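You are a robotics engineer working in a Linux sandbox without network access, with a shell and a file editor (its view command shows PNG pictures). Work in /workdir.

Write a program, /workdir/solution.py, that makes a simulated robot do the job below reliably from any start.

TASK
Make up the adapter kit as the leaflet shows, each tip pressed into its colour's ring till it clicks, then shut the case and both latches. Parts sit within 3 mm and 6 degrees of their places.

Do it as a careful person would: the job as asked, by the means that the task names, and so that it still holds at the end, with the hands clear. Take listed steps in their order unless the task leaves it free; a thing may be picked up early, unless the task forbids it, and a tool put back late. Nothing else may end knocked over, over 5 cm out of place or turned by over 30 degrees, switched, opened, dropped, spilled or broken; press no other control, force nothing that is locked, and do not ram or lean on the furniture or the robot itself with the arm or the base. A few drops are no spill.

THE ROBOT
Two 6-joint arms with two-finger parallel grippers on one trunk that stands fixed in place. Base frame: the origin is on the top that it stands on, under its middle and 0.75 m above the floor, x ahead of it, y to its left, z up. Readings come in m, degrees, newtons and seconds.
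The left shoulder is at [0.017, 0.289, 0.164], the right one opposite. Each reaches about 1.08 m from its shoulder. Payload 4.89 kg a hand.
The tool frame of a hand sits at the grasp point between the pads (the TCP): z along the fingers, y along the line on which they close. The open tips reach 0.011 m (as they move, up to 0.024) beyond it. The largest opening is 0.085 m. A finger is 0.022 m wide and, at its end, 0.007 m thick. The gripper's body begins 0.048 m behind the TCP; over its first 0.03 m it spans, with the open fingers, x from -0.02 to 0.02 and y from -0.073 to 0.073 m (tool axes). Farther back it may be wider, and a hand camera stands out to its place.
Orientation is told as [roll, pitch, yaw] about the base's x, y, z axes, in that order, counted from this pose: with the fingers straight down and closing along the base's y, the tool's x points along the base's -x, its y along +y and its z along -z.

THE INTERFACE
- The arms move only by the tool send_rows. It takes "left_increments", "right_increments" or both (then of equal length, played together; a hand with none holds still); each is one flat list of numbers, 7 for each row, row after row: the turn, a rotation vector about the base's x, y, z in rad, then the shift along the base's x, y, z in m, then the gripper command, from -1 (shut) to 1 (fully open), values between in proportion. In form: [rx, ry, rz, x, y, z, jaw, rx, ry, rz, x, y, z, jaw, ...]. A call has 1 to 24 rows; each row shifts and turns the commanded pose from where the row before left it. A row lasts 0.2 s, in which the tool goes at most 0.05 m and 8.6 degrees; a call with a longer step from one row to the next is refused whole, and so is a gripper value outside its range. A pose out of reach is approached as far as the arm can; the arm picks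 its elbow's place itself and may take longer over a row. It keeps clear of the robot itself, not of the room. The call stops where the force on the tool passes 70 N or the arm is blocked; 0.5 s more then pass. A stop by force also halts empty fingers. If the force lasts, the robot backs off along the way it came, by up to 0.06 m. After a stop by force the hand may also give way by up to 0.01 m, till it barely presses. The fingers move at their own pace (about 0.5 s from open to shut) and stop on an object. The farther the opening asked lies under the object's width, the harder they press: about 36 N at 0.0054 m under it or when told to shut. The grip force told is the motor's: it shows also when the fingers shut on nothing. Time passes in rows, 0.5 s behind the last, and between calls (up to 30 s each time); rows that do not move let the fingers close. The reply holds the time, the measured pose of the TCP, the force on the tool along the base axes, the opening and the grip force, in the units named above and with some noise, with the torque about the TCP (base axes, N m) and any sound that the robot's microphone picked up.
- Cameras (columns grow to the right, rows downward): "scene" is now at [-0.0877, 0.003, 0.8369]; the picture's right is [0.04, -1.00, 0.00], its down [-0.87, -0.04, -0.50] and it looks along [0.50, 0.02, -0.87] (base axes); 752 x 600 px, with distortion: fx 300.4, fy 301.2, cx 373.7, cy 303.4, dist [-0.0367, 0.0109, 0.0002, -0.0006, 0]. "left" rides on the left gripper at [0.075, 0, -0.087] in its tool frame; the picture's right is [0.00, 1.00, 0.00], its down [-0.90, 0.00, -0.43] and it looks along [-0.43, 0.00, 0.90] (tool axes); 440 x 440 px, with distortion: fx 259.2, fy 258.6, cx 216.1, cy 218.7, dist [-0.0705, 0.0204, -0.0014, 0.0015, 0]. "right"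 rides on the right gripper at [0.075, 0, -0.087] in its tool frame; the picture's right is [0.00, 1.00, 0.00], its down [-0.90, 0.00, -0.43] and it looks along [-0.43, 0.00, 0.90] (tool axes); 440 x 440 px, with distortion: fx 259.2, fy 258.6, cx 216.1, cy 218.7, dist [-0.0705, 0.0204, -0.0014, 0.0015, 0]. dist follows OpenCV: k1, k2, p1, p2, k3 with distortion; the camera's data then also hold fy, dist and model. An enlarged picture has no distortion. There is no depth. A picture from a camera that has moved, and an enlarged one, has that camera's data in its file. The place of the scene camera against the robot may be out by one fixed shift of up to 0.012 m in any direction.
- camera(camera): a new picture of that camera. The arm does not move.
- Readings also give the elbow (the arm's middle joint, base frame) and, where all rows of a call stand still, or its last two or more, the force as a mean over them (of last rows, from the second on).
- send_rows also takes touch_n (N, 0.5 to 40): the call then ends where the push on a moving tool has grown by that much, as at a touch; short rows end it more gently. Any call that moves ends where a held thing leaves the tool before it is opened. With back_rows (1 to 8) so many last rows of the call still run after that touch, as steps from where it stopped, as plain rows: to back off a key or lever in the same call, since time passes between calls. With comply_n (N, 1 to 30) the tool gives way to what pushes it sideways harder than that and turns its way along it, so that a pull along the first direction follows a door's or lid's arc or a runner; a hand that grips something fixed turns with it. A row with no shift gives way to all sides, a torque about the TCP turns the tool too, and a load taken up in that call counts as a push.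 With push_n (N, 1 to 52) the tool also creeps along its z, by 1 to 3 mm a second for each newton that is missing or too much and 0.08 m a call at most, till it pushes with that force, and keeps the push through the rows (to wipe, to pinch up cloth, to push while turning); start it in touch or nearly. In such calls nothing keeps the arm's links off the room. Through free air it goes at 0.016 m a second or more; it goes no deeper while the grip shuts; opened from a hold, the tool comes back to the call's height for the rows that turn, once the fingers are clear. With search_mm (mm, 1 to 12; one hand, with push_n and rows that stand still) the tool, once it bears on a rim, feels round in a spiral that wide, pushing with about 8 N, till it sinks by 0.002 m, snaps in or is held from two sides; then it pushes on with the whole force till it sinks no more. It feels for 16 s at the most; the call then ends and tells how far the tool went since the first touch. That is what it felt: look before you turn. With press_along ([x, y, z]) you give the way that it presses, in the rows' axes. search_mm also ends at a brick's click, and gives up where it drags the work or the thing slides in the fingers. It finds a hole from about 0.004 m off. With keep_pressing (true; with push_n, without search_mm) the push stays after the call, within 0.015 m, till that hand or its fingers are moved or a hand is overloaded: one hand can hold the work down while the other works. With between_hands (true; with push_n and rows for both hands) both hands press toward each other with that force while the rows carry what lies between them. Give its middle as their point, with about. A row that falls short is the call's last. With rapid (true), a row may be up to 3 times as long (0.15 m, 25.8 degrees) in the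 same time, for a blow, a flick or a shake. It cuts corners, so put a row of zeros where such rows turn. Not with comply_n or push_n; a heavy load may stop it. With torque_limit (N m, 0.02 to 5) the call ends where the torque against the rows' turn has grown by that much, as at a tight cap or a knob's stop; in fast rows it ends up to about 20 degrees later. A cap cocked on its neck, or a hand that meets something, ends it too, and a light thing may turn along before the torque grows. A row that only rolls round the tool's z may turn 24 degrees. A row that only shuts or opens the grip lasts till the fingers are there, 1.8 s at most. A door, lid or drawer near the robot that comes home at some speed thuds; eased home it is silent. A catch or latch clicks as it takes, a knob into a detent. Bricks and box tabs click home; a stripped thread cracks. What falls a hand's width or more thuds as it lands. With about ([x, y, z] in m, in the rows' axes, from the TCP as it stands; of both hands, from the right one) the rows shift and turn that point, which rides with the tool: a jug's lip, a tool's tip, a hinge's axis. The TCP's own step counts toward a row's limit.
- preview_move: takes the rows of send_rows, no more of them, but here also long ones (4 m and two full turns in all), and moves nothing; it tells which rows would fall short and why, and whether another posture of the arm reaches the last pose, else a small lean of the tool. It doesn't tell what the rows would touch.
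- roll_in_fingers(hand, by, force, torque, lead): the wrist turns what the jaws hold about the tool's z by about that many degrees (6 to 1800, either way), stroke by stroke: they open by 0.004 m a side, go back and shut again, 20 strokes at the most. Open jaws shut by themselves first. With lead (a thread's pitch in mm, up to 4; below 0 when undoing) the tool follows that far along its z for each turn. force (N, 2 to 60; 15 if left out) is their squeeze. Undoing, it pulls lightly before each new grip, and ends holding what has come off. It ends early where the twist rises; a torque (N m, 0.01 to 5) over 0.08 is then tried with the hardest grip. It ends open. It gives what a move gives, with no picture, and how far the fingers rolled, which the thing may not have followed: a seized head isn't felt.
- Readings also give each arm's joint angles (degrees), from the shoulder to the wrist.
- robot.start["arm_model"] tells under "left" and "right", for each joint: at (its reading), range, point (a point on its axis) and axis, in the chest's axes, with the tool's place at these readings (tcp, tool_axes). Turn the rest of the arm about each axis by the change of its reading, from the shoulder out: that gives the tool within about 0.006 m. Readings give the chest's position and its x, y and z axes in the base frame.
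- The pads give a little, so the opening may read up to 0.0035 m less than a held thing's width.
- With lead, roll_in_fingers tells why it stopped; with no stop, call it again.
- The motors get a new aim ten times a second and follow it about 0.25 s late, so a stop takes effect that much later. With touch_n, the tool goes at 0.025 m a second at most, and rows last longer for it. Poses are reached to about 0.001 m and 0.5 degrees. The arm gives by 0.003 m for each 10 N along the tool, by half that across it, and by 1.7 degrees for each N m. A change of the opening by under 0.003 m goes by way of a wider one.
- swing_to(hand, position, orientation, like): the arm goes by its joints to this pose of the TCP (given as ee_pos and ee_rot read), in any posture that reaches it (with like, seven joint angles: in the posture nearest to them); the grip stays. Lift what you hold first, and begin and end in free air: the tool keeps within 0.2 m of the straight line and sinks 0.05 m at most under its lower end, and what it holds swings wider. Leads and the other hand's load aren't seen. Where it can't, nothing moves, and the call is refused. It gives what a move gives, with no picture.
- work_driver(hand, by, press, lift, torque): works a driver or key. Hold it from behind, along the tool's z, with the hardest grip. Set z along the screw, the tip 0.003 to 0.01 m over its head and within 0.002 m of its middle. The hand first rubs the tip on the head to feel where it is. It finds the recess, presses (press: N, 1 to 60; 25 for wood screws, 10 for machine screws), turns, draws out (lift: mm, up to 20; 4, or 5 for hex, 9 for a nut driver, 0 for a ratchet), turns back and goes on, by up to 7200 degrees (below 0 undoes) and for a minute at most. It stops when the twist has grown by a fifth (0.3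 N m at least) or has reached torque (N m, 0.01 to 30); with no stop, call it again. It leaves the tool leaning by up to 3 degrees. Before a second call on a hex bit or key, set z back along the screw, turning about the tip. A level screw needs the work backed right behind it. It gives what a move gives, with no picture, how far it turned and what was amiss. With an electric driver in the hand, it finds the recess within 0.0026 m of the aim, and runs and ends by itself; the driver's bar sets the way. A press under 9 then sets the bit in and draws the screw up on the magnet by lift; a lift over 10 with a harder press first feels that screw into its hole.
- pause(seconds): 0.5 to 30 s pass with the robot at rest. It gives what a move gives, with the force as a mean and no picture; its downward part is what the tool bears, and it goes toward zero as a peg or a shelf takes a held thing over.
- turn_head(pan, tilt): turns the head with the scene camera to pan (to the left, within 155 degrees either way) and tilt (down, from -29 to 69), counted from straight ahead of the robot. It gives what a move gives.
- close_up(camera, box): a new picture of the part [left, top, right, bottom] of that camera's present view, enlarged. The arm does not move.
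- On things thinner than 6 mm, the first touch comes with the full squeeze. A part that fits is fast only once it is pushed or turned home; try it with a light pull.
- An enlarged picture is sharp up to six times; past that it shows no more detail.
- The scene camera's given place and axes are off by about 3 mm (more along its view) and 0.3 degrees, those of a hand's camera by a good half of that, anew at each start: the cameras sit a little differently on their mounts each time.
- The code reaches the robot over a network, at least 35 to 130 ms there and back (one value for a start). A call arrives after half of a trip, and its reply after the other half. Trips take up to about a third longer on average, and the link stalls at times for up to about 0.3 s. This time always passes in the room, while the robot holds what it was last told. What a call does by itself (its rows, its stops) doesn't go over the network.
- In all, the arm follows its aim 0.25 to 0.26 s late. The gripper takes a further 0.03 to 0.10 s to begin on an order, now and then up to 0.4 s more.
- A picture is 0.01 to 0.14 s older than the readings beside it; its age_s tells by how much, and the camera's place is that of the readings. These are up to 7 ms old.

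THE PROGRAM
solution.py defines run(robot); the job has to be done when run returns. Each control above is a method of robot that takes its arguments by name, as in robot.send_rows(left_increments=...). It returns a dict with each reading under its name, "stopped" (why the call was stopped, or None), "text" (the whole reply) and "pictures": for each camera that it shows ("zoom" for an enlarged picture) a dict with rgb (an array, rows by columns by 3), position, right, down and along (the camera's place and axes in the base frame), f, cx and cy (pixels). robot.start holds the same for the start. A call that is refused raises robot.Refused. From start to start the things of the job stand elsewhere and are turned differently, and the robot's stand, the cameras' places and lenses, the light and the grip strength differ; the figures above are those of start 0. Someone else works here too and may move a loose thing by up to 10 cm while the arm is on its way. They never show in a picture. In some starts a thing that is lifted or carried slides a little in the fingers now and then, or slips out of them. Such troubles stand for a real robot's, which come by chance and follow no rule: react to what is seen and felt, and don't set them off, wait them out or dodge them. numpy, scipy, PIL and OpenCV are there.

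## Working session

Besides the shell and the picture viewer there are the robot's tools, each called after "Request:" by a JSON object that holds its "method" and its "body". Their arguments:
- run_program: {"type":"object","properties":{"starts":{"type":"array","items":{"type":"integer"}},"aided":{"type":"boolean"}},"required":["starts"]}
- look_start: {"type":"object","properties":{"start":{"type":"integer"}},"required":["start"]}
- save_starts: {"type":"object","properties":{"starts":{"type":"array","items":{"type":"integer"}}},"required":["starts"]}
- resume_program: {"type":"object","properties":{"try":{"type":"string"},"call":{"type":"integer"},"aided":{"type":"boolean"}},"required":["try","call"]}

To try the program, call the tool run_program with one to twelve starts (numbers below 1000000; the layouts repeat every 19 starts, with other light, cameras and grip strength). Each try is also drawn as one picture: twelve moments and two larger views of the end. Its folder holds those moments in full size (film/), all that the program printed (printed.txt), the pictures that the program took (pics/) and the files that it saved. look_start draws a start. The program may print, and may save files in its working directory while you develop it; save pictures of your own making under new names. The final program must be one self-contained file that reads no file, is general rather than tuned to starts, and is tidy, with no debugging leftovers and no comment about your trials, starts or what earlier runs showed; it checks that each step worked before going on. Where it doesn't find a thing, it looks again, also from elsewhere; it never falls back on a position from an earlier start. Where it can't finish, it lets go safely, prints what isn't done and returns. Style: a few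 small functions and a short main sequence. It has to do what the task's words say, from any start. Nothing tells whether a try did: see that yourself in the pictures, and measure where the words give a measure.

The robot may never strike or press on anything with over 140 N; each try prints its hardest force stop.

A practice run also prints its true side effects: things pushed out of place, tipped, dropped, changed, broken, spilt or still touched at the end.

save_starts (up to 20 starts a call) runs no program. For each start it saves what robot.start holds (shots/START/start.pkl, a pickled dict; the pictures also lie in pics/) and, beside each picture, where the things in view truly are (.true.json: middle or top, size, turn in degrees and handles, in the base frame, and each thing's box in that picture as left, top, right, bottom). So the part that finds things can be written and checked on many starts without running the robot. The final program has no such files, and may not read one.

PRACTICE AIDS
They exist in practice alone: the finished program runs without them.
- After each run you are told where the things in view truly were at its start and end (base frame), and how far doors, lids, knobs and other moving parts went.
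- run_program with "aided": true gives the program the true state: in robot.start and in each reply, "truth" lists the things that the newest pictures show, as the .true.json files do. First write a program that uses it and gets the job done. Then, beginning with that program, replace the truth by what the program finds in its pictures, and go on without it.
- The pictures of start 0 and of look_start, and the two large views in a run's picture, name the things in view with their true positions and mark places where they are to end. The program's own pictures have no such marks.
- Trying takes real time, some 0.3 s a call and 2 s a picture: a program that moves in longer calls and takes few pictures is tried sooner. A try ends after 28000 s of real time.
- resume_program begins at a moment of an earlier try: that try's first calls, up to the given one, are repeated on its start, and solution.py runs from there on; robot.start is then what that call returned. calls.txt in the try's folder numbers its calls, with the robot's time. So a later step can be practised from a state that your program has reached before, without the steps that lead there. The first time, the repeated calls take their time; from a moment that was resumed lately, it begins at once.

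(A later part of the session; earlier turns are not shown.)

```bash
cd /workdir/dev; cat src/10_geometry.py src/20_kit.py src/30_vision.py
```

```text
"""Pack the universal adapter kit in the leaflet's order, shut the case and latch it.

Lengths are in metres, angles in degrees, poses are 4 x 4 matrices in the base frame.
"""
import collections
import functools
import itertools

import cv2
import numpy as np
from scipy import ndimage
from scipy.optimize import least_squares
from scipy.spatial import ConvexHull
from scipy.spatial.transform import Rotation

MM = 0.001
DOWN = np.diag([-1.0, 1.0, -1.0, 1.0])  # the tool with its fingers straight down


class Trouble(Exception):
    """A step did not work out."""


# ---------------------------------------------------------------- geometry

def shift(x=0.0, y=0.0, z=0.0):
    T = np.eye(4)
    T[:3, 3] = x, y, z
    return T


def turn(axis, angle):
    i, j = {"x": (1, 2), "y": (2, 0), "z": (0, 1)}[axis]
    c, s = np.cos(np.radians(angle)), np.sin(np.radians(angle))
    T = np.eye(4)
    T[i, i], T[i, j], T[j, i], T[j, j] = c, -s, s, c
    return T


def twist(v):
    """The pose given by a shift and a rotation vector."""
    T = shift(*v[:3])
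    T[:3, :3] = Rotation.from_rotvec(v[3:]).as_matrix()
    return T


def inverse(T):
    return np.linalg.inv(T)


def apply(T, points):
    return np.asarray(points) @ T[:3, :3].T + T[:3, 3]


def change(A, B):
    """Shift and rotation vector, in base axes, that lead from pose A to pose B."""
    return np.r_[B[:3, 3] - A[:3, 3], Rotation.from_matrix(B[:3, :3] @ A[:3, :3].T).as_rotvec()]


def changed(T, v):
    out = twist(v)
    out[:3, :3] = out[:3, :3] @ T[:3, :3]
    out[:3, 3] += T[:3, 3]
    return out


def gap(A, B):
    """Distance and angle between two poses."""
    v = change(A, B)
    return np.linalg.norm(v[:3]), np.degrees(np.linalg.norm(v[3:]))


def angle_between(a, b):
    return np.degrees(np.arctan2(np.linalg.norm(np.cross(a, b)), np.dot(a, b)))


def heading(T):
    return np.degrees(np.arctan2(T[1, 0], T[0, 0]))


def box(x, y, z, frame=np.eye(4)):
    """A box, as (pose, half sizes), from its ranges in mm along the axes of a frame."""
    ranges = np.array([x, y, z]) * MM
    return frame @ shift(*ranges.mean(1)), np.abs(ranges[:, 1] - ranges[:, 0]) / 2


def corners(boxes):
    return [apply(frame, half * list(itertools.product((-1, 1), repeat=3))) for frame, half in boxes]


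def ball(centre, radius):
    ways = np.array([way for way in itertools.product((-1, 0, 1), repeat=3) if any(way)])
    return centre + radius * ways / np.linalg.norm(ways, axis=1, keepdims=True)


def local(points, boxes):
    """The points in the frame of each box, and the boxes' half sizes."""
    frames = np.array([b[0] for b in boxes])
    return (points[None] - frames[:, None, :3, 3]) @ frames[:, :3, :3], np.array([b[1] for b in boxes])[:, None]


def separations(points, boxes):
    """Distance of each point from each box; below zero inside it."""
    inside, half = local(points, boxes)
    x, y, z = np.moveaxis(np.abs(inside) - half, 2, 0)
    outside = np.sqrt(np.maximum(x, 0) ** 2 + np.maximum(y, 0) ** 2 + np.maximum(z, 0) ** 2)
    return outside + np.minimum(np.maximum(np.maximum(x, y), z), 0)


def distances(points, boxes):
    return np.concatenate([separations(points[k:k + 1000], boxes).min(0) for k in range(0, max(len(points), 1), 1000)])


def hidden(eye, points, boxes):
    """Which points have a box between them and the eye."""
    if not boxes:
        return np.zeros(len(points), bool)
    ends, half = local(points, boxes)
    start, _ = local(eye[None], boxes)
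    way = ends - start + 1e-12
    a, b = (-half - start) / way, (half - start) / way
    enter, leave = np.minimum(a, b).max(2), np.maximum(a, b).min(2)
    return ((enter < leave) & (enter < 0.997) & (leave > 0)).any(0)


def skin(boxes, pitch):
    """Points all over the faces of the boxes."""
    out = []
    for frame, half in boxes:
        axes = [np.linspace(-h, h, int(np.ceil(2 * h / pitch)) + 1) for h in half]
        grid = np.stack(np.meshgrid(*axes), -1).reshape(-1, 3)
        out.append(apply(frame, grid[(np.abs(grid) > half - 1e-9).any(1)]))
    return np.vstack(out)


# ---------------------------------------------------------------- the robot's shape

SIDES = ("left", "right")
MIRROR = np.diag([1.0, -1.0, 1.0, 1.0])  # the left arm is the mirror image of the right one
BASE = np.array([0.06, -0.42, 0.164])
UPPER, FORE, OFFSET, WRIST, TOOL = 0.425, 0.392, 0.134, 0.1, 0.242
LENS = np.array([0.075, 0.0, -0.087])  # the hand camera's place in the tool frame
JOINT_RANGE = np.array([[-168, 168], [-93, 110], [8, 157], [-64, 271], [15, 165], [-172, 172]])
PARKED = np.array([20.0, -25.0, 65.0, 40.0, 90.0, 0.0])  # clear of the other arm and of the scene camera's view


def arm_frames(side, joints):
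    """The tool's pose and the corners of the arm, from the shoulder outward."""
    pan, lift, bend, pitch, yaw, roll = joints
    T = shift(*BASE) @ turn("z", pan) @ turn("y", lift)
    corners = [BASE, apply(T, [0, 0.138, 0]), apply(T, [0, 0.138, UPPER])]
    for step in (shift(z=UPPER) @ turn("y", bend), shift(z=FORE), turn("y", -pitch) @ shift(y=OFFSET),
                 shift(x=WRIST) @ turn("x", 90 - yaw)):
        T = T @ step
        corners.append(T[:3, 3])
    T = T @ shift(z=-TOOL) @ DOWN @ turn("z", roll)
    return (T, np.array(corners)) if side == "right" else (MIRROR @ T @ MIRROR, apply(MIRROR, corners))


def arm_joints(side, T, slack=0):
    """The joint angles, elbow up, that put the tool at T; None if there are none."""
    T = T if side == "right" else MIRROR @ T @ MIRROR
    x, z = T[:3, 0], T[:3, 2]
    wrist = T[:3, 3] - TOOL * z - BASE
    if np.hypot(*wrist[:2]) < OFFSET * 1.05:
        return None
    pan = np.arctan2(wrist[1], wrist[0]) - np.arcsin(OFFSET / np.hypot(*wrist[:2]))
    ahead, left = np.array([np.cos(pan), np.sin(pan), 0]), np.array([-np.sin(pan), np.cos(pan), 0])
    slope = np.arctan2(-z @ ahead, -z[2])
    link = np.cos(slope) * ahead - [0, 0, np.sin(slope)]
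    out, up = (wrist - WRIST * link) @ ahead, (wrist - WRIST * link)[2]
    cosine = (out ** 2 + up ** 2 - UPPER ** 2 - FORE ** 2) / (2 * UPPER * FORE)
    if abs(cosine) > 1:
        return None
    bend = np.arccos(cosine)
    lift = np.arctan2(out, up) - np.arctan2(FORE * np.sin(bend), UPPER + FORE * cosine)
    roll = np.arctan2(x @ np.cross(link, z), -x @ link)
    joints = np.degrees([pan, lift, bend, lift + bend - slope, np.arccos(z @ left), roll])
    return joints if ((joints > JOINT_RANGE[:, 0] - slack) & (joints < JOINT_RANGE[:, 1] + slack)).all() else None


def fingertip(opening):
    """How far the fingertips reach beyond the TCP."""
    return np.sqrt(0.0575 ** 2 - (opening / 2 - 0.0057) ** 2) - 0.033


def finger_boxes(opening):
    h, end = opening / 2 / MM, fingertip(opening) / MM
    return [box((-wide, wide), (s * h, s * (h + thick)), (end - top, end - foot))
            for s in (-1, 1) for wide, thick, foot, top in ((11, 7.5, 0, 38), (7.5, 13.5, 6, 42), (14, 33, 41, 60))]


def palm_boxes(opening):
    h = opening / 2 / MM
    return [box((-19.5, 19.5), (-64 - h / 4, 64 + h / 4), (-95, -53)),
            box((-18, 18), (-min(h + 44, 75), min(h + 44, 75)), (-53, fingertip(opening) / MM - 60)),
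            box((-29, 29), (-36, 36), (-160, -67)), box((-38, 38), (-23, 23), (-160, -85)),
            box((-55, -38), (-19, 19), (-128, -83)),
            box((64, 98), (-19, 19), (-117, -78)), box((36, 70), (-8, 8), (-127, -100))]


def beads(a, b, radius):
    """Spheres (x, y, z, radius) that fill the link from a to b."""
    centres = np.linspace(a, b, int(np.linalg.norm(np.subtract(b, a)) / 0.04) + 2)
    return np.c_[centres, np.full(len(centres), radius)]


def arm_spheres(side, joints):
    """The tool's pose, and spheres for the upper arm, the forearm, the wrist and the gripper."""
    T, (base, shoulder, elbow, knee, wrist1, wrist2, wrist3) = arm_frames(side, joints)
    upper = [beads(base * [1, 1, 0], base * [1, 1, 0.2], 0.078), beads(base * [1, 1, 0.4], base, 0.062),
             beads(base, base + 1.08 * (shoulder - base), 0.062),
             beads(shoulder, elbow, 0.055), beads(elbow, knee, 0.06)]
    wrist = [beads(wrist1, wrist2 + 0.1 * (wrist2 - wrist1), 0.043), beads(wrist2, wrist3, 0.043),
             beads(apply(T, [0, 0, -0.255]), apply(T, [0, 0, -0.135]), 0.041)]
    return T, np.vstack(upper), beads(knee, wrist1, 0.043), np.vstack(wrist), carried(T, GRIPPER)


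def carried(T, spheres):
    return np.c_[apply(T, spheres[:, :3]), spheres[:, 3]]


def spacing(a, b):
    """The narrowest gap between two sets of spheres."""
    return (np.linalg.norm(a[:, None, :3] - b[None, :, :3], axis=2) - a[:, None, 3] - b[None, :, 3]).min()


GRIPPER = np.vstack([[0, 0, -0.11, 0.041], beads([0, -0.055, -0.07], [0, 0.055, -0.07], 0.022),
                     beads([0, -0.05, -0.025], [0, 0.05, -0.025], 0.022),
                     beads([0.04, 0, -0.115], [0.08, 0, -0.097], 0.025)])
TRUNK = np.vstack([beads([-0.05, 0, 0.04], [0.05, 0, 0.04], 0.05), beads([0, 0, 0.07], [-0.15, 0, 0.75], 0.028)])
FEET = np.vstack([TRUNK[:4]] + [arm_spheres(side, PARKED)[1][:5] for side in SIDES])  # what stands on the table


# ---------------------------------------------------------------- the kit's shapes, in mm

def prism(corners, bottom, top):
    return np.array([[x, y, z] for x, y in corners for z in (bottom, top)], float)


def circle(radius, x=0.0, y=0.0, count=24):
    angles = np.linspace(0, 2 * np.pi, count, endpoint=False)
    return np.c_[x + radius * np.cos(angles), y + radius * np.sin(angles)]


def rectangle(length, width, x=0.0, y=0.0, angle=0.0, corner=0.0):
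    centres = np.array([[1, 1], [-1, 1], [-1, -1], [1, -1]]) * (np.array([length, width]) / 2 - corner)
    rim = np.vstack([circle(corner, *centre)[6 * k:6 * k + 7] for k, centre in enumerate(centres)]) if corner else centres
    return rim @ turn("z", angle)[:2, :2].T + [x, y]


def rounded(length, width, height, corner):
    layers = [(corner * (1 - np.cos(a)), height / 2 - corner * (1 - np.sin(a))) for a in np.radians([0, 30, 60, 89])]
    return np.vstack([prism(rectangle(length - 2 * inset, width - 2 * inset, corner=corner - inset), -z, z)
                      for inset, z in layers])


class Shape:
    """A thing made of convex pieces, whose outlines show in a picture. The first piece is its body."""

    def __init__(self, *pieces):
        self.pieces = [np.float64(piece) * MM for piece in pieces]
        self.points = np.vstack(self.pieces)
        self.solids = [ConvexHull(piece).equations for piece in self.pieces if np.ptp(piece, axis=0).min() > 0]
        self.bounds = [box(*zip(piece.min(0), piece.max(0))) for piece in pieces]

    def boxes(self, pose):
        return [(pose @ frame, half) for frame, half in self.bounds]

    def hides(self, eye, points):
        """Which of these points on it are behind one of its own pieces."""
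        out = np.zeros(len(points), bool)
        for faces in self.solids:
            start = faces[:, :3] @ eye + faces[:, 3] + 0.25 * MM
            way = (points - eye) @ faces[:, :3].T + 1e-12
            cut = -start / way
            enter, leave = np.where(way < 0, cut, 0).max(1), np.where(way > 0, cut, 1).min(1)
            out |= enter < np.minimum(leave, 1)
        return out


def mains_head(*pins):
    return Shape(rounded(38, 34, 20.4, 2.8), *pins)


def barrel_tip(pin):
    body = np.vstack([prism(circle(5.95), -11.5, 10.6), prism(circle(5.3), 11.5, 11.5)])
    shape = Shape(body, prism(circle(pin / 2), -21.5, -11.5), prism(circle(5.9), -4.3, -4.3))
    shape.bounds[::2] = [box((-5.7, 5.7), (-2.7, 2.7), (-11.5, 11.5), turn("z", angle)) for angle in (0, 60)]
    shape.bounds.append(box((-5.7, 5.7), (-2.7, 2.7), (-11.5, 11.5), turn("z", 120)))
    return shape


FOAM, LID_TOP = 19.3, 63.5
LATCHES = {"first latch": -80, "second latch": 80}
TIPS = dict(white=3.0, yellow=3.5, orange=4.0, red=4.5, pink=4.8, purple=5.0, blue=5.5, teal=6.0, green=6.3, black=6.5)
RINGS = {colour: 26 * k - 117.0 for k, colour in enumerate(TIPS)}
POCKETS = {"brick": (-68, 116.5), "lead": (69.3, 116.5), "car plug": (99.2, 51.7),
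           "EU": (-110.6, 51.8), "UK": (-60.8, 51.8), "US": (-11.1, 51.8), "AU": (38.3, 51.8)}
SHAPES = {
    "brick": Shape(rounded(110, 46, 30.3, 4), prism(rectangle(107.6, 43.6, corner=2.8), 14.1, 14.1)),
    "lead": Shape(np.vstack([prism(rectangle(99.5 - 2 * inset, 33.3 - 2 * inset, corner=16.6 - inset), -z, z)
                             for inset, z in ((0, 9), (0.9, 11.1), (3, 12))]), prism(rectangle(9.5, 32.6), -10.8, 11.8)),
    "car plug": Shape(rounded(38.4, 22.7, 23, 2.3) - [14.9, 0, 0],
                      np.vstack([prism(circle(10), 4, 23.5), prism(circle(6), 29, 29)])[:, ::-1],
                      prism(circle(2.3), 29, 33.7)[:, ::-1]),
    "EU": mains_head(prism([(17.1, 0), (12.2, 6.7), (-12.2, 6.7), (-17.1, 0), (-12.2, -6.7), (12.2, -6.7)], 10, 20),
                     *[prism(circle(2, x, 0, 8), 20, 38.2) for x in (-9.5, 9.5)]),
    "UK": mains_head(prism(rectangle(3.8, 7.8, 0, 10.6), 10, 31.8),
                     *[prism(rectangle(6.2, 3.8, x, -11.5), 10, 27.7) for x in (-11, 11)]),
    "US": mains_head(*[prism(rectangle(1.3, 6.2, x, 0), 10, 25.9) for x in (-6.4, 6.4)]),
    "AU": mains_head(*[prism(rectangle(1.4, 6.2, 6.9 * s, 0, 30 * s), 10, 26.7) for s in (-1, 1)]),
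    **{colour: barrel_tip(pin) for colour, pin in TIPS.items()}}
HEADS = ("EU", "UK", "US", "AU")
HEAD_BODY = mains_head()
RING_ROW = Shape(*[prism(circle(10.25, x, count=48), FOAM, FOAM) for x in RINGS.values()])
SHUT_CASE = Shape(prism(rectangle(286, 194.5, 0, 65.7), 0, LID_TOP))
HOLES = list(itertools.product((-80, -40, 0, 40, 80), (-75, -20)))
BOARD = Shape(prism(rectangle(230, 210), 0, 16), *[prism(circle(4, x, y), 16, 16) for x, y in HOLES])
TRAY = Shape(prism(rectangle(220, 170, corner=12), 12, 12))
PAINT = {"white": (1.53, 1.5, 1.5), "yellow": (1.6, 1.32, 0.29), "orange": (1.67, 0.77, 0.26),  # the foam is 1
         "red": (1.42, 0.28, 0.29), "pink": (1.73, 1.03, 1.32), "purple": (0.83, 0.4, 1.2), "blue": (0.1, 0.53, 1.42),
         "teal": (0.03, 1.35, 1.45), "green": (0.03, 1.0, 0.42), "black": (0.27, 0.27, 0.28),
         "wood": (1.26, 0.8, 0.24), "shade": (0.95, 0.52, 0.14), "board": (1.07, 0.84, 0.6), "case": (0.25, 0.42, 0.6)}


LEAFLET = (("lead", "brick"), ("UK", "EU"), ("US", "AU"), ("car plug",),
           ("pink", "red", "orange", "yellow", "white"), ("black", "green", "teal", "blue", "purple"))
ORDER = sum(LEAFLET, ())
TYPICAL = {"brick": 0.7, "lead": 0.52, "car plug": 0.62, "head": 0.77, "tip": 0.6}  # the score of a true fit


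def kind(name):
    return "tip" if name in TIPS else "head" if name in HEADS else name


def seat(name):
    """Where a part belongs, in the frame of the case."""
    if name in TIPS:
        return shift(RINGS[name] * MM, 0, 30.3 * MM)
    return shift(*np.array(POCKETS[name]) * MM, 8.2 * MM - SHAPES[name].points[:, 2].min())


def around(name, pose):
    """Points that frame a part in a picture."""
    return ball(pose[:3, 3], np.linalg.norm(SHAPES[name].points, axis=1).max() + 0.013)


def spins(name):
    """The turns that leave a part as it was."""
    if name == "car plug":
        return [turn("x", angle) for angle in range(0, 360, 90)]
    return [turn("z", angle) for angle in range(0, 360, 15 if name in TIPS else 360 if name in ("UK", "AU") else 180)]


def misfit(name, A, B):
    """Distance and angle between two poses of a part, as far as they can be told apart."""
    if name in TIPS:
        return gap(A, B)[0], angle_between(A[:3, 2], B[:3, 2])
    return min((gap(A @ T, B) for T in spins(name)), key=lambda g: g[1])


def alike(name, A, B, distance, angle):
    return np.less(misfit(name, A, B), (distance * MM, angle)).all()


# ---------------------------------------------------------------- pictures

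def camera_pose(picture):
    T = shift(*picture["position"])
    T[:3, :3] = np.transpose([picture["right"], picture["down"], picture["along"]])
    return T


class View:
    """A picture without distortion, and the camera that took it."""

    def __init__(self, rgb, pose, f, centre, covers=(), white=None):
        self.rgb, self.pose, self.f, self.centre = np.asarray(rgb, np.float32), pose, f, np.array(centre)
        self.covers = list(covers)  # boxes that were in the way then
        self.white = white  # the foam's colour in this camera
        self.forget()

    def forget(self):
        """Drop the images that were derived from the picture."""
        self.apart, self.bright, self.blurred, self.likes = None, None, {}, {}

    @property
    def eye(self):
        return self.pose[:3, 3]

    @property
    def middle(self):
        return np.array(self.rgb.shape[1::-1]) / 2

    def project(self, points):
        seen = (np.asarray(points) - self.eye) @ self.pose[:3, :3]
        return self.f * seen[..., :2] / np.maximum(seen[..., 2:], 0.01) + self.centre

    def ray(self, pixels):
        way = (pixels - self.centre) / self.f @ self.pose[:3, :2].T + self.pose[:3, 2]
        return way / np.linalg.norm(way, axis=-1, keepdims=True)

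    def at_height(self, pixels, z):
        way = self.ray(pixels)
        return self.eye + way * (z - self.eye[2]) / np.minimum(way[..., 2:], -0.05)

    def inside(self, pixels, border=2):
        return ((pixels > border) & (pixels < np.array(self.rgb.shape[1::-1]) - 1 - border)).all(-1)

    def pixel_size(self, point):
        return (point - self.eye) @ self.pose[:3, 2] / self.f

    def smoothed(self, step):
        """The picture in a logarithmic scale, smooth enough to be sampled every so many pixels."""
        level = int(round(2 * np.log2(step)))
        if level not in self.blurred:
            self.blurred[level] = cv2.GaussianBlur(np.log(self.rgb + 25), (0, 0), 0.3 + 0.5 * 2 ** (level / 2))
        return self.blurred[level]

    def sample(self, pixels, image=None):
        image = self.rgb if image is None else image
        return cv2.remap(image, np.float32(pixels), None, cv2.INTER_LINEAR, borderMode=cv2.BORDER_REPLICATE)

    def at(self, points):
        return self.sample(self.project(points)[None])[0]


class Camera:
    """Takes enlarged pictures, and knows how it truly sits on its mount."""

    def __init__(self, robot, name):
        self.robot, self.name, self.offset, self.error, self.white = robot, name, np.zeros(3), np.eye(4), None
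        picture = robot.camera(camera=name)["pictures"][name]
        self.whole = View(picture["rgb"], camera_pose(picture), picture["f"], (picture["cx"], picture["cy"]))

    def shoot(self, pose, points, covers=()):
        """A picture that holds these points, with the camera at this pose."""
        self.whole.pose = pose
        pixels, size = self.whole.project(points), np.array(self.whole.rgb.shape[1::-1])
        span = size * np.clip((np.ptp(pixels, axis=0) / size).max(), 1 / 6, 1)
        corner = np.clip((pixels.min(0) + pixels.max(0) - span) / 2, 0, size - span)
        part = [int(v) for v in np.r_[corner, corner + span].round()]
        picture = self.robot.close_up(camera=self.name, box=part)["pictures"]["zoom"]
        return View(picture["rgb"], shift(*-self.offset) @ camera_pose(picture) @ self.error, picture["f"],
                    (picture["cx"] - 0.5, picture["cy"] - 0.5), covers, self.white)
```

```bash
cd /workdir/dev; cat src/32_fit.py src/34_find.py src/36_survey.py
```

```text
# ---------------------------------------------------------------- fitting shapes to pictures

def outline(shape, pose, view, pitch, covers=()):
    """Points on the visible outlines of a shape, their normals in the picture, and their pieces' numbers."""
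    points, normals, owners = [], [], []
    for number, piece in enumerate(shape.pieces):
        pixels = view.project(apply(pose, piece))
        order = cv2.convexHull(np.float32(pixels), returnPoints=False)[:, 0]
        order = np.r_[order, order[0]]
        sides = np.diff(pixels[order], axis=0)
        lengths = np.linalg.norm(sides, axis=1) + 1e-9
        ends = np.cumsum(lengths)
        along = np.arange(0.5, ends[-1] * view.pixel_size(pose[:3, 3]) / pitch) * pitch / view.pixel_size(pose[:3, 3])
        side = np.minimum(np.searchsorted(ends, along), len(ends) - 1)
        back = ((ends[side] - along) / lengths[side])[:, None]
        points.append(piece[order[side]] * back + piece[order[side + 1]] * (1 - back))
        normals.append((sides / lengths[:, None])[side, ::-1] * [1, -1])
        owners.append(np.full(len(side), number))
    points, normals, owners = np.vstack(points), np.vstack(normals), np.concatenate(owners)
    placed = apply(pose, points)
    seen = view.inside(view.project(placed)) & ~hidden(view.eye, placed, view.covers + list(covers))
    seen &= ~shape.hides(apply(inverse(pose), view.eye), points)
    return points[seen], normals[seen], owners[seen]


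def nearest_edges(view, pixels, normals, reach):
    """For each pixel, how far along its normal the likeliest edge lies, and how clear that edge is."""
    step = max(reach / 10, 0.7)
    offsets = np.arange(-13, 14) * step
    image = view.smoothed(step)
    colours = view.sample(pixels[:, None] + normals[:, None] * offsets[:, None], image)
    across = view.sample(pixels[:, None] + normals[:, None] * offsets[:, None]
                         + (normals[:, ::-1] * [1, -1] * 2 * step)[:, None], image) - colours
    slope = np.linalg.norm(colours[:, 2:] - colours[:, :-2], axis=2)
    slope = np.maximum(slope - 0.7 * np.linalg.norm(across, axis=2)[:, 1:-1], 0)
    before, here, after = slope[:, :-2], slope[:, 1:-1], slope[:, 2:]
    liking = np.sqrt(here) * (here >= before) * (here > after) * np.exp(-(offsets[2:-2] / reach) ** 2)
    rows, best = np.arange(len(pixels)), liking.argmax(1)
    before, here, after = before[rows, best], here[rows, best], after[rows, best]
    finer = np.clip((after - before) / (2 * (2 * here - before - after) + 1e-9), -0.5, 0.5)
    return offsets[2:-2][best] + finer * step, here ** 2 / (here ** 2 + 0.06 ** 2) * (liking[rows, best] > 0)


def fit(shape, views, poses, spread, reaches, covers=()):
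    """Bring the shape's outlines onto the edges in the views.

    poses(v) gives its pose in each view for the unknowns v, which are expected within their spread.
    Returns v, and for each view the share of the outline that lies on an edge.
    """
    v, spread = np.zeros(len(spread)), np.array(spread)
    pitch = max(np.linalg.norm(np.ptp(shape.points, axis=0)) / 70, 0.8 * MM)
    for reach in reaches:
        marks = []
        for view, pose in zip(views, poses(v)):
            points, normals, _ = outline(shape, pose, view, pitch, covers)
            size = view.pixel_size(pose[:3, 3])
            pixels, span = view.project(apply(pose, points)), max(reach * MM / size, 2.0)
            offsets, clear = nearest_edges(view, pixels, normals, span) if len(points) else (np.zeros(0),) * 2
            marks.append((points, normals, pixels + normals * offsets[:, None], clear, span / 3))

        def misses(u):
            return [((view.project(apply(pose, points)) - edges) * normals).sum(1) / tolerance
                    for view, pose, (points, normals, edges, _, tolerance) in zip(views, poses(u), marks)]

        start = np.concatenate(misses(v))
        slopes = np.transpose([(np.concatenate(misses(v + 0.01 * d)) - start) * 100 for d in np.diag(spread)])
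        clear, move = np.concatenate([mark[3] for mark in marks]), np.zeros(len(v))
        for width in (9, 3, 1, 1):
            weights = 0.1 * clear / (1 + (start + slopes @ move) ** 2 / width) ** 2
            move = -np.linalg.solve((slopes.T * weights) @ slopes + np.eye(len(v)),
                                    (slopes.T * weights) @ start + v / spread)
        v = v + move * spread
    return v, [(mark[3] * np.exp(-miss ** 2 / 2)).sum() / (len(miss) + 5) for mark, miss in zip(marks, misses(v))]


FLAT = (0.02, 0.02, 1e-6, 1e-6, 1e-6, 0.2)  # it lies flat at a known height
FREE = (0.02, 0.02, 0.02, 0.4, 0.4, 0.4)


def refine(shape, pose, views, spread=FREE, reaches=(3, 2, 1.3, 0.8, 0.6), covers=()):
    """The pose near the given one that suits the views best, and how well it suits each."""
    v, shares = fit(shape, views, lambda u: [changed(pose, u)] * len(views), spread, reaches, covers)
    return changed(pose, v), shares


# ---------------------------------------------------------------- recognising things

def unlikeness(view, paints):
    """How far each pixel's hue is from the nearest of these paints."""
    if view.apart is None:
        blur = max(0.4 * MM / view.pixel_size(view.at_height(view.middle, 0)), 0.8)
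        rgb = cv2.GaussianBlur(view.rgb, (0, 0), blur) / np.float32(view.white) + 0.01
        hue, view.bright = rgb / rgb.sum(2, keepdims=True), rgb.max(2)
        view.apart = {name: np.uint8(np.linalg.norm(hue - np.float32(colour) / sum(colour), axis=2).clip(0, 0.5) * 500)
                      for name, colour in PAINT.items()}
    return np.min([view.apart[name] for name in paints], axis=0) / np.float32(500)


def likeness(view, paint):
    """How much each pixel looks like this paint, from 0 to 1. "grey" is any grey, "white" is more so if bright."""
    if paint not in view.likes:
        own = {"black": ["white"], "grey": ["white"], "wood": ["wood", "shade"]}.get(paint, [paint])
        near, other = unlikeness(view, own), unlikeness(view, set(PAINT) - {"black", *own})
        like = ramp(other / (near + other + 1e-6), 0.35, 0.7)
        if paint == "black":
            like = ramp(near, 0.2, 0.1) * ramp(view.bright, 0.7, 0.45)
        if paint == "white":
            like *= 0.55 * ramp(view.bright, 0.3, 0.6) + 0.45 * ramp(view.bright, 1.0, 1.5)
        view.likes = {paint: like}
    return view.likes[paint]


def ramp(values, zero, one):
    return np.clip((values - zero) / (one - zero), 0, 1)


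def silhouette(view, solids, grow=0.0):
    """Where these convex point sets show in the view."""
    mask = np.zeros(view.rgb.shape[:2], np.uint8)
    for points in solids:
        if view.pixel_size(points).min() * view.f < 0.01:  # it reaches behind the camera
            continue
        hull = cv2.convexHull(np.int32(view.project(points).clip(-9999, 9999).round()))
        cv2.fillConvexPoly(mask, hull, 1)
        if grow:
            cv2.polylines(mask, [hull], True, 1, int(2 * grow / view.pixel_size(points[0])) + 1)
    return mask > 0


def match(view, image, drawing, z, pitch, yaws, border=0):
    """The score and pose of the best place in the image for a drawing of something flat at height z."""
    corners = np.array([view.at_height(2 * view.middle * c, z) for c in ((0, 0), (1, 0), (1, 1), (0, 1))])
    centre = view.at_height(view.middle, z)
    corners = centre + (corners - centre).clip(-0.6, 0.6)
    image = cv2.GaussianBlur(np.float32(image), (0, 0), pitch / view.pixel_size(centre) / 2)
    square, found = np.float32([[0, 0], [20, 0], [20, 20], [0, 20]]), []
    for yaw in yaws:
        turned, half = apply(turn("z", -yaw), corners), (np.array(drawing.shape[1::-1]) - 1) / 2
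        frame = turn("z", yaw) @ shift(*turned.min(0) - np.r_[half * pitch / 2, 0])
        size = np.maximum(np.ptp(turned, axis=0)[:2] / pitch + half, 2 * half + 1).astype(int)
        near = apply(inverse(frame), centre)[:2] / pitch + square
        warp = cv2.getPerspectiveTransform(np.float32(view.project(apply(frame, np.c_[near * pitch, [0] * 4]))), np.float32(near))
        top = cv2.warpPerspective(image, warp, tuple(size), borderValue=border)
        _, score, _, at = cv2.minMaxLoc(cv2.matchTemplate(top, drawing, cv2.TM_CCORR))
        found.append((score, frame @ shift(*(at + half) * pitch)))
    return max(found, key=lambda f: f[0])


def patch(length, width, pitch, moat=3, band=6):
    """A drawing that scores 1 on a rectangle of this size (mm) with nothing like it around."""
    reach = [int((side / 2 + moat + band) * MM / pitch) for side in (width, length)]
    y, x = np.mgrid[-reach[0]:reach[0] + 1, -reach[1]:reach[1] + 1] * pitch / MM
    out = np.maximum(abs(x) - length / 2, abs(y) - width / 2)
    return np.float32((out <= 0) / (out <= 0).sum() - 2 * (out > moat) / (out > moat).sum())


def find_case(view, yaws=range(0, 360, 4)):
    """The case's pose, with its origin on the table under the middle of the rings, and how well it fits."""
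    y, x = np.mgrid[-5:6, -45:46] * 3.0
    drawing = np.zeros((11, 91, 3), np.float32)
    for colour, middle in RINGS.items():
        disc, rim = np.hypot(x - middle, y) < 9.5, abs(np.hypot(x - middle, y) - 13) < 2
        drawing += (disc / disc.sum() - rim / rim.sum())[..., None] * np.log(np.add(PAINT[colour], 0.3) / 1.3)
    _, pose = match(view, np.log(view.rgb + 25), drawing, FOAM * MM, 3 * MM, yaws, (4.5,) * 3)
    pose, (share,) = refine(RING_ROW, shift(z=-FOAM * MM) @ pose, [view], FLAT, (6, 4, 2.5, 1.5, 1))
    return pose, share


def find_shut_case(view, near):
    """The same for the case with its lid down."""
    starts = [shift(x, y) @ near for x, y in itertools.product((-0.012, 0, 0.012), repeat=2)]
    fits = [refine(SHUT_CASE, start, [view], FLAT, (8, 5, 3, 2, 1.3)) for start in starts]
    pose, (share,) = max(fits, key=lambda f: f[1])
    return pose, share


def find_mounting(views, near):
    """The case's pose, the error in a hand camera's mounting, and the views that agree with the case's pose in each."""
    finds = [(view, *find_case(view, heading(near) + np.arange(-4, 5, 2))) for view in views]
    views, cases, _ = zip(*[find for find in finds if find[2] > 0.2] or finds)
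    spread, marks = np.array(FLAT + (0.003,) * 6), RING_ROW.points[::48]

    def poses(v):
        return [view.pose @ inverse(view.pose @ twist(v[6:])) @ changed(cases[0], v[:6]) for view in views]

    def misses(u):
        return np.r_[u, np.ravel([view.project(apply(pose, marks)) - view.project(apply(case, marks))
                                  for view, pose, case in zip(views, poses(u * spread), cases)])]

    start = least_squares(misses, np.zeros(12), loss="soft_l1").x * spread
    v, shares = fit(RING_ROW, views, lambda u: poses(start + u), spread, (3, 2, 1.3, 1, 0.8))
    good = [(view, pose) for view, pose, share in zip(views, poses(start + v), shares) if share > 0.45]
    return changed(cases[0], (start + v)[:6]), twist((start + v)[6:]), good


def foam_colour(view, case):
    between = [[x + 13, y, FOAM] for x in list(RINGS.values())[:-1] for y in (-8, 8)]
    return np.median(view.at(apply(case, np.array(between) * MM)), axis=0)


def crossing(views, pixels):
    """The point nearest to the rays through these pixels, and how far it is from them."""
    across = [np.eye(3) - np.outer(way, way) for way in (v.ray(p) for v, p in zip(views, pixels))]
    point = np.linalg.solve(sum(across), sum(a @ v.eye for a, v in zip(across, views)))
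    return point, max(np.linalg.norm(a @ (point - v.eye)) for a, v in zip(across, views))


def guesses(shape, views, masks, near, turns):
    """For each turn, the pose at which the shape covers the masks best; the best ones first."""
    pitch = np.linalg.norm(np.ptp(shape.points, axis=0)) / 36
    small = []
    for view, mask in zip(views, masks):
        scale = view.pixel_size(near) / pitch
        image = cv2.resize(np.float32(mask), None, fx=scale, fy=scale, interpolation=cv2.INTER_AREA)
        small.append(View(np.pad(image, 20), view.pose, view.f * scale, (view.centre + 0.5) * scale + 19.5))
    found = []
    for rotation in turns:
        pose, pixels, scores = shift(*near) @ rotation, [], []
        for view in small:
            origin = view.project(near)
            stencil = View(np.zeros((51, 51)), view.pose, view.f, view.centre - origin + 25)
            inner = silhouette(stencil, [apply(pose, piece) for piece in shape.pieces if np.ptp(piece, axis=0).min() > 7 * MM])
            outer = ndimage.binary_dilation(inner, iterations=3) & ~inner
            response = cv2.filter2D(view.rgb, -1, inner / inner.sum() - 0.7 * outer / outer.sum())
            y, x = np.indices(response.shape)
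            _, score, _, at = cv2.minMaxLoc(response - (np.hypot(x - origin[0], y - origin[1]) * pitch / 0.05) ** 4)
            pixels.append(np.array(at))
            scores.append(score)
        point, miss = crossing(small, pixels)
        found.append((np.mean(scores) - 10 * miss, shift(*point) @ rotation))
    return sorted(found, key=lambda f: -f[0])


def rests(name):
    """The turns in which a part may be met, as far as its outline tells them apart."""
    if name in TIPS:
        return [np.eye(4)] + [turn("z", yaw) @ turn("y", tilt) for tilt in (50, 90) for yaw in range(0, 360, 24)]
    if name in HEADS:
        leans = [(0, 0)] + [(way, tilt) for tilt, step in ((26, 45), (55, 30), (85, 30)) for way in range(0, 360, step)]
        return [turn("z", way) @ turn("y", tilt) @ turn("z", spin) for way, tilt in leans for spin in range(0, 90, 22)]
    return [turn("z", yaw) for yaw in range(0, 360 if name == "car plug" else 180, 10)]


def paint_of(name):
    return name if name in TIPS else "black" if name == "car plug" else "white"


def filled(shape, pose, view, image):
    """The mean of the image over the shape's body."""
    inside = silhouette(view, [apply(pose, shape.pieces[0])])
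    return image[inside].sum() / (inside.sum() + 1)


def rate(name, pose, views, covers):
    """How well the views bear out that this part is at this pose, from 0 to 1."""
    shape, hits = SHAPES[name], np.zeros((2, 2))
    for view in views:
        points, normals, owners = outline(shape, pose, view, 0.5 * MM, covers)
        if len(points):
            size = view.pixel_size(pose[:3, 3])
            offsets, clear = nearest_edges(view, view.project(apply(pose, points)), normals, max(0.7 * MM / size, 2))
            found = clear * np.exp(-(offsets * size / (0.45 * MM)) ** 2)
            hits += [[found[part].sum(), part.sum()] for part in (owners == 0, owners > 0)]
    edges = hits[:, 0] / (hits[:, 1] + 30)
    colour = np.mean([filled(shape, pose, view, likeness(view, paint_of(name))) for view in views])
    sunk = ramp(apply(pose, shape.points)[:, 2].min(), -4 * MM, -1.5 * MM)
    sunk *= ramp(distances(pose[None, :3, 3], covers)[0], -2 * MM, MM) if covers and name in TIPS else 1
    return edges[:len(shape.pieces)].mean() * min(colour / 0.35, 1) * sunk


def flats(shape, pose, within, boxes):
    """Poses near the given one in which the shape lies flat on the table, or on or in one of the boxes."""
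    floors = [(frame[2, 3] + half[2], (abs(apply(inverse(frame), pose[:3, 3])) - half)[:2].max())
              for frame, half in boxes if half[:2].min() > 0.05 and frame[2, 2] > 0.99]
    tops = [top for top, outside in floors if outside < 0.008] + [0] * all(outside > -0.008 for _, outside in floors)
    levels = np.array(tops + [top - 11 * MM for top in tops if top > 0.017])
    axis = np.abs(pose[2, :3]).argmax()
    up = np.sign(pose[2, axis]) * pose[:3, axis]
    if np.ptp(shape.points[:, 0]) < 15 * MM and axis != 2:  # a tip lies on any side
        up = np.array([0, 0, 1]) - pose[2, 2] * pose[:3, 2]
    axle, angle = np.cross(up, [0, 0, 1]) + 1e-12, angle_between(up, [0, 0, 1])
    pose = changed(pose, np.r_[0, 0, 0, axle / np.linalg.norm(axle) * np.radians(angle)])
    rises = levels - apply(pose, shape.points)[:, 2].min()
    return [shift(z=rise) @ pose for rise in rises if abs(rise) < within * MM and angle < 3 * within]


Fit = collections.namedtuple("Fit", "score name pose spread")


def best(fits, count):
    return sorted(fits, key=lambda f: -f.score)[:count]


def recognise(names, views, near, covers=()):
    """The best fit to two or more views of one of these like parts near this pose, and its lead over other readings."""
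    name = names[0]
    shape, masks = HEAD_BODY if name in HEADS else SHAPES[name], [likeness(view, paint_of(name)) for view in views]

    def attempt(name, start, spread, reaches=(3, 2, 1.3, 0.8)):
        pose, shares = refine(SHAPES.get(name, shape), start, views, spread, reaches, covers)
        score = rate(name, pose, views, covers) if name else np.mean(shares)
        return Fit(score * (1.1 if spread is FLAT else 1), name, pose, spread)

    def variants(starts):
        if name not in HEADS:
            ends = [np.eye(4)] + [turn("y", 180)] * (name in TIPS)
            return [attempt(name, pose @ T, spread, (4, 3, 2, 1.3, 0.8)) for pose, spread in starts for T in ends]
        bodies = best([attempt(None, *start, (4, 3, 2, 1.3, 0.8)) for start in starts], 3)
        turns = [turn("x", flip) @ turn("z", spin) for flip in (0, 180) for spin in (0, 90, 180, 270)]
        return [attempt(head, body.pose @ T, body.spread) for body in bodies for T in turns for head in names
                if (head in ("UK", "AU") or T[:2, 0].sum() > 0)
                and apply(body.pose @ T, SHAPES[head].points)[:, 2].min() > -6 * MM]

    guessed = [near] + [pose for _, pose in guesses(shape, views, masks, near[:3, 3], rests(name))]
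    level = [near] + [pose for pose in guessed[1:] if abs(pose[2, :3]).max() > 0.99]
    fits, chance = [], np.random.default_rng(len(views))
    jolts = np.repeat([np.ptp(shape.points, axis=0).max() / 30, 0.07], 3)
    for k in range(3):
        fits += variants([(pose, FREE) for pose in guessed[7 * k:7 * k + 7]]
                         + [(flat, FLAT) for pose in level[3 * k:3 * k + 3] for flat in flats(shape, pose, 7, covers)])
        for _ in range(3):
            fits += [attempt(f.name, changed(f.pose, chance.normal(size=6) * np.minimum(f.spread, jolts)), f.spread)
                     for f in best(fits, 3)]
        if not 0.2 < best(fits + [Fit(0, name, near, FREE)], 1)[0].score / TYPICAL[kind(name)] < 0.88:
            break
    for f in best(fits, 1):
        lying = [attempt(f.name, flat, FLAT, (2, 1.3, 0.8, 0.6)) for flat in flats(SHAPES[f.name], f.pose, 2.5, covers)]
        fits += [g._replace(score=max(g.score, f.score + 0.001)) for g in best(lying, 1) if g.score > 0.75 * f.score]
    top, *others = best(fits + [Fit(0, name, near, FREE)] * 2, len(fits) + 2)
    rivals = [f.score for f in others if f.name != top.name or misfit(top.name, f.pose, top.pose)[1] > 45]
    return top, top.score - max(rivals, default=0)


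# ---------------------------------------------------------------- surveying the table

def overview(camera):
    """The table as the scene camera sees it, laid together from enlarged pictures and seen from above."""
    eye, pitch, image = camera.whole.eye, 0.7 * MM, np.zeros((828, 1657, 3), np.float32)
    view = View(image, shift(*eye) @ turn("z", 90) @ DOWN, eye[2] / pitch, ([0.58, 0.66] - eye[1::-1]) / pitch)
    tiles = [camera.shoot(camera.whole.pose, prism(rectangle(0.3, 0.39, x, y), 0, 0))
             for x in (0.21, 0.5) for y in (-0.385, 0, 0.385)]
    square = prism(rectangle(0.2, 0.2, 0.3), 0, 0)[::2]
    for border, tile in itertools.product((6, 0), tiles):
        warp = cv2.getPerspectiveTransform(np.float32(tile.project(square) + border), np.float32(view.project(square)))
        padded = np.pad(tile.rgb, [(border, border), (border, border), (0, 0)], "edge")
        cv2.warpPerspective(padded, warp, image.shape[1::-1], view.rgb, borderMode=cv2.BORDER_TRANSPARENT)
    return view


def novelty(view, old):
    """How much each pixel differs from all that lay near it in an older picture, from 0 to 1."""
    new, near = view.smoothed(2), np.ones((7, 7), np.uint8)
    return ramp(np.maximum(new - cv2.dilate(old, near), cv2.erode(old, near) - new).max(2), 0.05, 0.15)


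def case_boxes(case, lid):
    """The case's lower half with its latches, and the five sides of its lid."""
    hinge = case @ shift(0, 0.1665, 0.022) @ turn("x", -lid)
    return ([box((-143, 143), (-31, 163), (0, FOAM), case), box((-145, 145), (159, 172), (0, 27), case),
             box((-145, 145), (-33, -28), (0, 22), case)]
            + [box((s * 140, s * 145), (-33, 163), (0, 22), case) for s in (-1, 1)]
            + [box((x - 17, x + 17), (-69, -31), (0, 20), case) for x in (-80, 80)],
            [box((-146, 146), (-199, 0), (38, 43), hinge)]
            + [box((-146, 146), y, (0, 43), hinge) for y in ((-8, 0), (-203, -194))]
            + [box((s * 140, s * 146), (-199, 0), (0, 43), hinge) for s in (-1, 1)])


def find_stands(view, case):
    """The poses of the board and of the tray."""
    lower, lid = case_boxes(case, 108)
    poses = []
    for shape, paint in ((BOARD, "board"), (TRAY, "grey")):
        like = likeness(view, paint) * ramp(view.bright, 0.3, 0.5)
        like[silhouette(view, corners(lid))] = 0.3
        like[silhouette(view, corners(lower))] = 0
        length, width, _ = np.ptp(shape.points, axis=0) / MM
        top = shape.points[:, 2].max()
        _, pose = match(view, like, patch(length, width, 5 * MM, 5, 20), top, 5 * MM, range(0, 180, 4))
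        starts = [shift(x, y, -top) @ pose @ turn("z", spin) for spin in range(0, 360, 90)
                  for x, y in itertools.product((-0.012, 0, 0.012), repeat=2)]
        fits = [refine(shape, start, [view], FLAT, (8, 5, 3, 2, 1.3, 1), lid) for start in starts]
        poses.append(max(fits, key=lambda f: f[1])[0])
    return poses


def stand_boxes(board, tray):
    rim = [((-111, 111), (s * 81, s * 86)) for s in (-1, 1)] + [((s * 106, s * 111), (-86, 86)) for s in (-1, 1)]
    return ([box((-115.5, 115.5), (-105.5, 105.5), (0, 16), board), box((-108, 108), (-83, 83), (0, 4), tray)]
            + [box(x, y, (0, 12.5), tray) for x, y in rim])


def blank(view):
    """Paint the parked arms, and the floor beyond the table's right end, as bare table. Returns that end's y."""
    spheres = np.vstack([TRUNK[:4]] + [arm_spheres(side, PARKED)[1] for side in SIDES])
    arms = silhouette(view, [ball(s[:3], s[3] + 0.012) for s in spheres if s[2] < 0.6])
    arms[int(view.project([0.108, 0, 0])[1]):] = True
    floor = np.logical_and.accumulate((likeness(view, "wood") < 0.5).mean(0)[::-1] > 0.85)[::-1]
    view.rgb[arms | floor] = view.white * PAINT["wood"]
    view.forget()
    return view.at_height(np.array([np.sum(~floor), 0]), 0)[1]


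def find_clutter(view, boxes):
    """A coarse view that holds the distances from any clutter, and from such as is big enough to be tall."""
    def patches(mask, radius):
        disc = np.hypot(*np.mgrid[-radius:radius + 1, -radius:radius + 1]) < radius + 0.5
        core = ndimage.binary_opening(np.pad(mask, 20, "edge"), disc)[20:-20, 20:-20]
        return ndimage.binary_dilation(core, iterations=radius // 2, mask=mask)

    strange = cv2.blur(unlikeness(view, ["wood", "shade"]).clip(0, 0.11), (9, 9)) > 0.062
    strange = (strange & ~silhouette(view, corners(boxes), 5 * MM))[::6, ::6]
    strange = patches(strange, 8) | patches(strange & (unlikeness(view, ["white"])[::6, ::6] > 0.15), 3)
    strange[0, 0], size = True, 6 * view.pixel_size(np.zeros(3))
    _, labels, stats, _ = cv2.connectedComponentsWithStats(np.uint8(strange))
    big = strange & ((stats[:, 1] == 0) | (stats[:, 2:4].max(1) * size > 0.16))[labels]
    signed = [ndimage.distance_transform_edt(~mask) - ndimage.distance_transform_edt(mask) for mask in (strange, big)]
    return View(np.dstack(signed) * size, view.pose, view.f / 6, view.centre / 6)


def spot(view, name, free):
    """The score and rough pose of the likeliest place of a part, among the pixels that are free."""
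    like = likeness(view, {"lead": "blue", "brick": "grey"}.get(name, paint_of(name))) * free
    if name in TIPS:
        return match(view, like, patch(18, 10, MM, 4, 6), 19 * MM, MM, range(0, 180, 30))
    if name in HEADS:
        return match(view, like, patch(38, 34, 2 * MM, 8, 6), 19 * MM, 2 * MM, range(0, 90, 30))
    if name == "car plug":
        return match(view, like, patch(60, 24, 2 * MM, 5, 6), 16 * MM, 2 * MM, range(0, 180, 10))
    if name == "lead":  # by its blue tie
        score, pose = match(view, like, patch(9, 32, MM, 2, 5), 23 * MM, MM, range(0, 180, 15))
        return score, shift(z=-8 * MM) @ pose
    size = view.pixel_size(view.at_height(view.middle, 0))  # the brick, by its plain top with edges all round
    edges = ramp(ndimage.gaussian_gradient_magnitude(np.log(view.bright + 0.1), MM / size) * MM / size, 0.008, 0.03)
    top, rim = patch(98, 34, 2 * MM, 3, 4).clip(0), patch(98, 34, 2 * MM, 3, 4).clip(None, 0) / -2
    image = np.dstack([like * ramp(view.bright, 0.4, 0.8), edges * free])
    score, pose = match(view, image, np.dstack([top, rim - top]), 30 * MM, 2 * MM, range(0, 180, 5))
    return score - 0.9, shift(z=-13 * MM) @ pose
```

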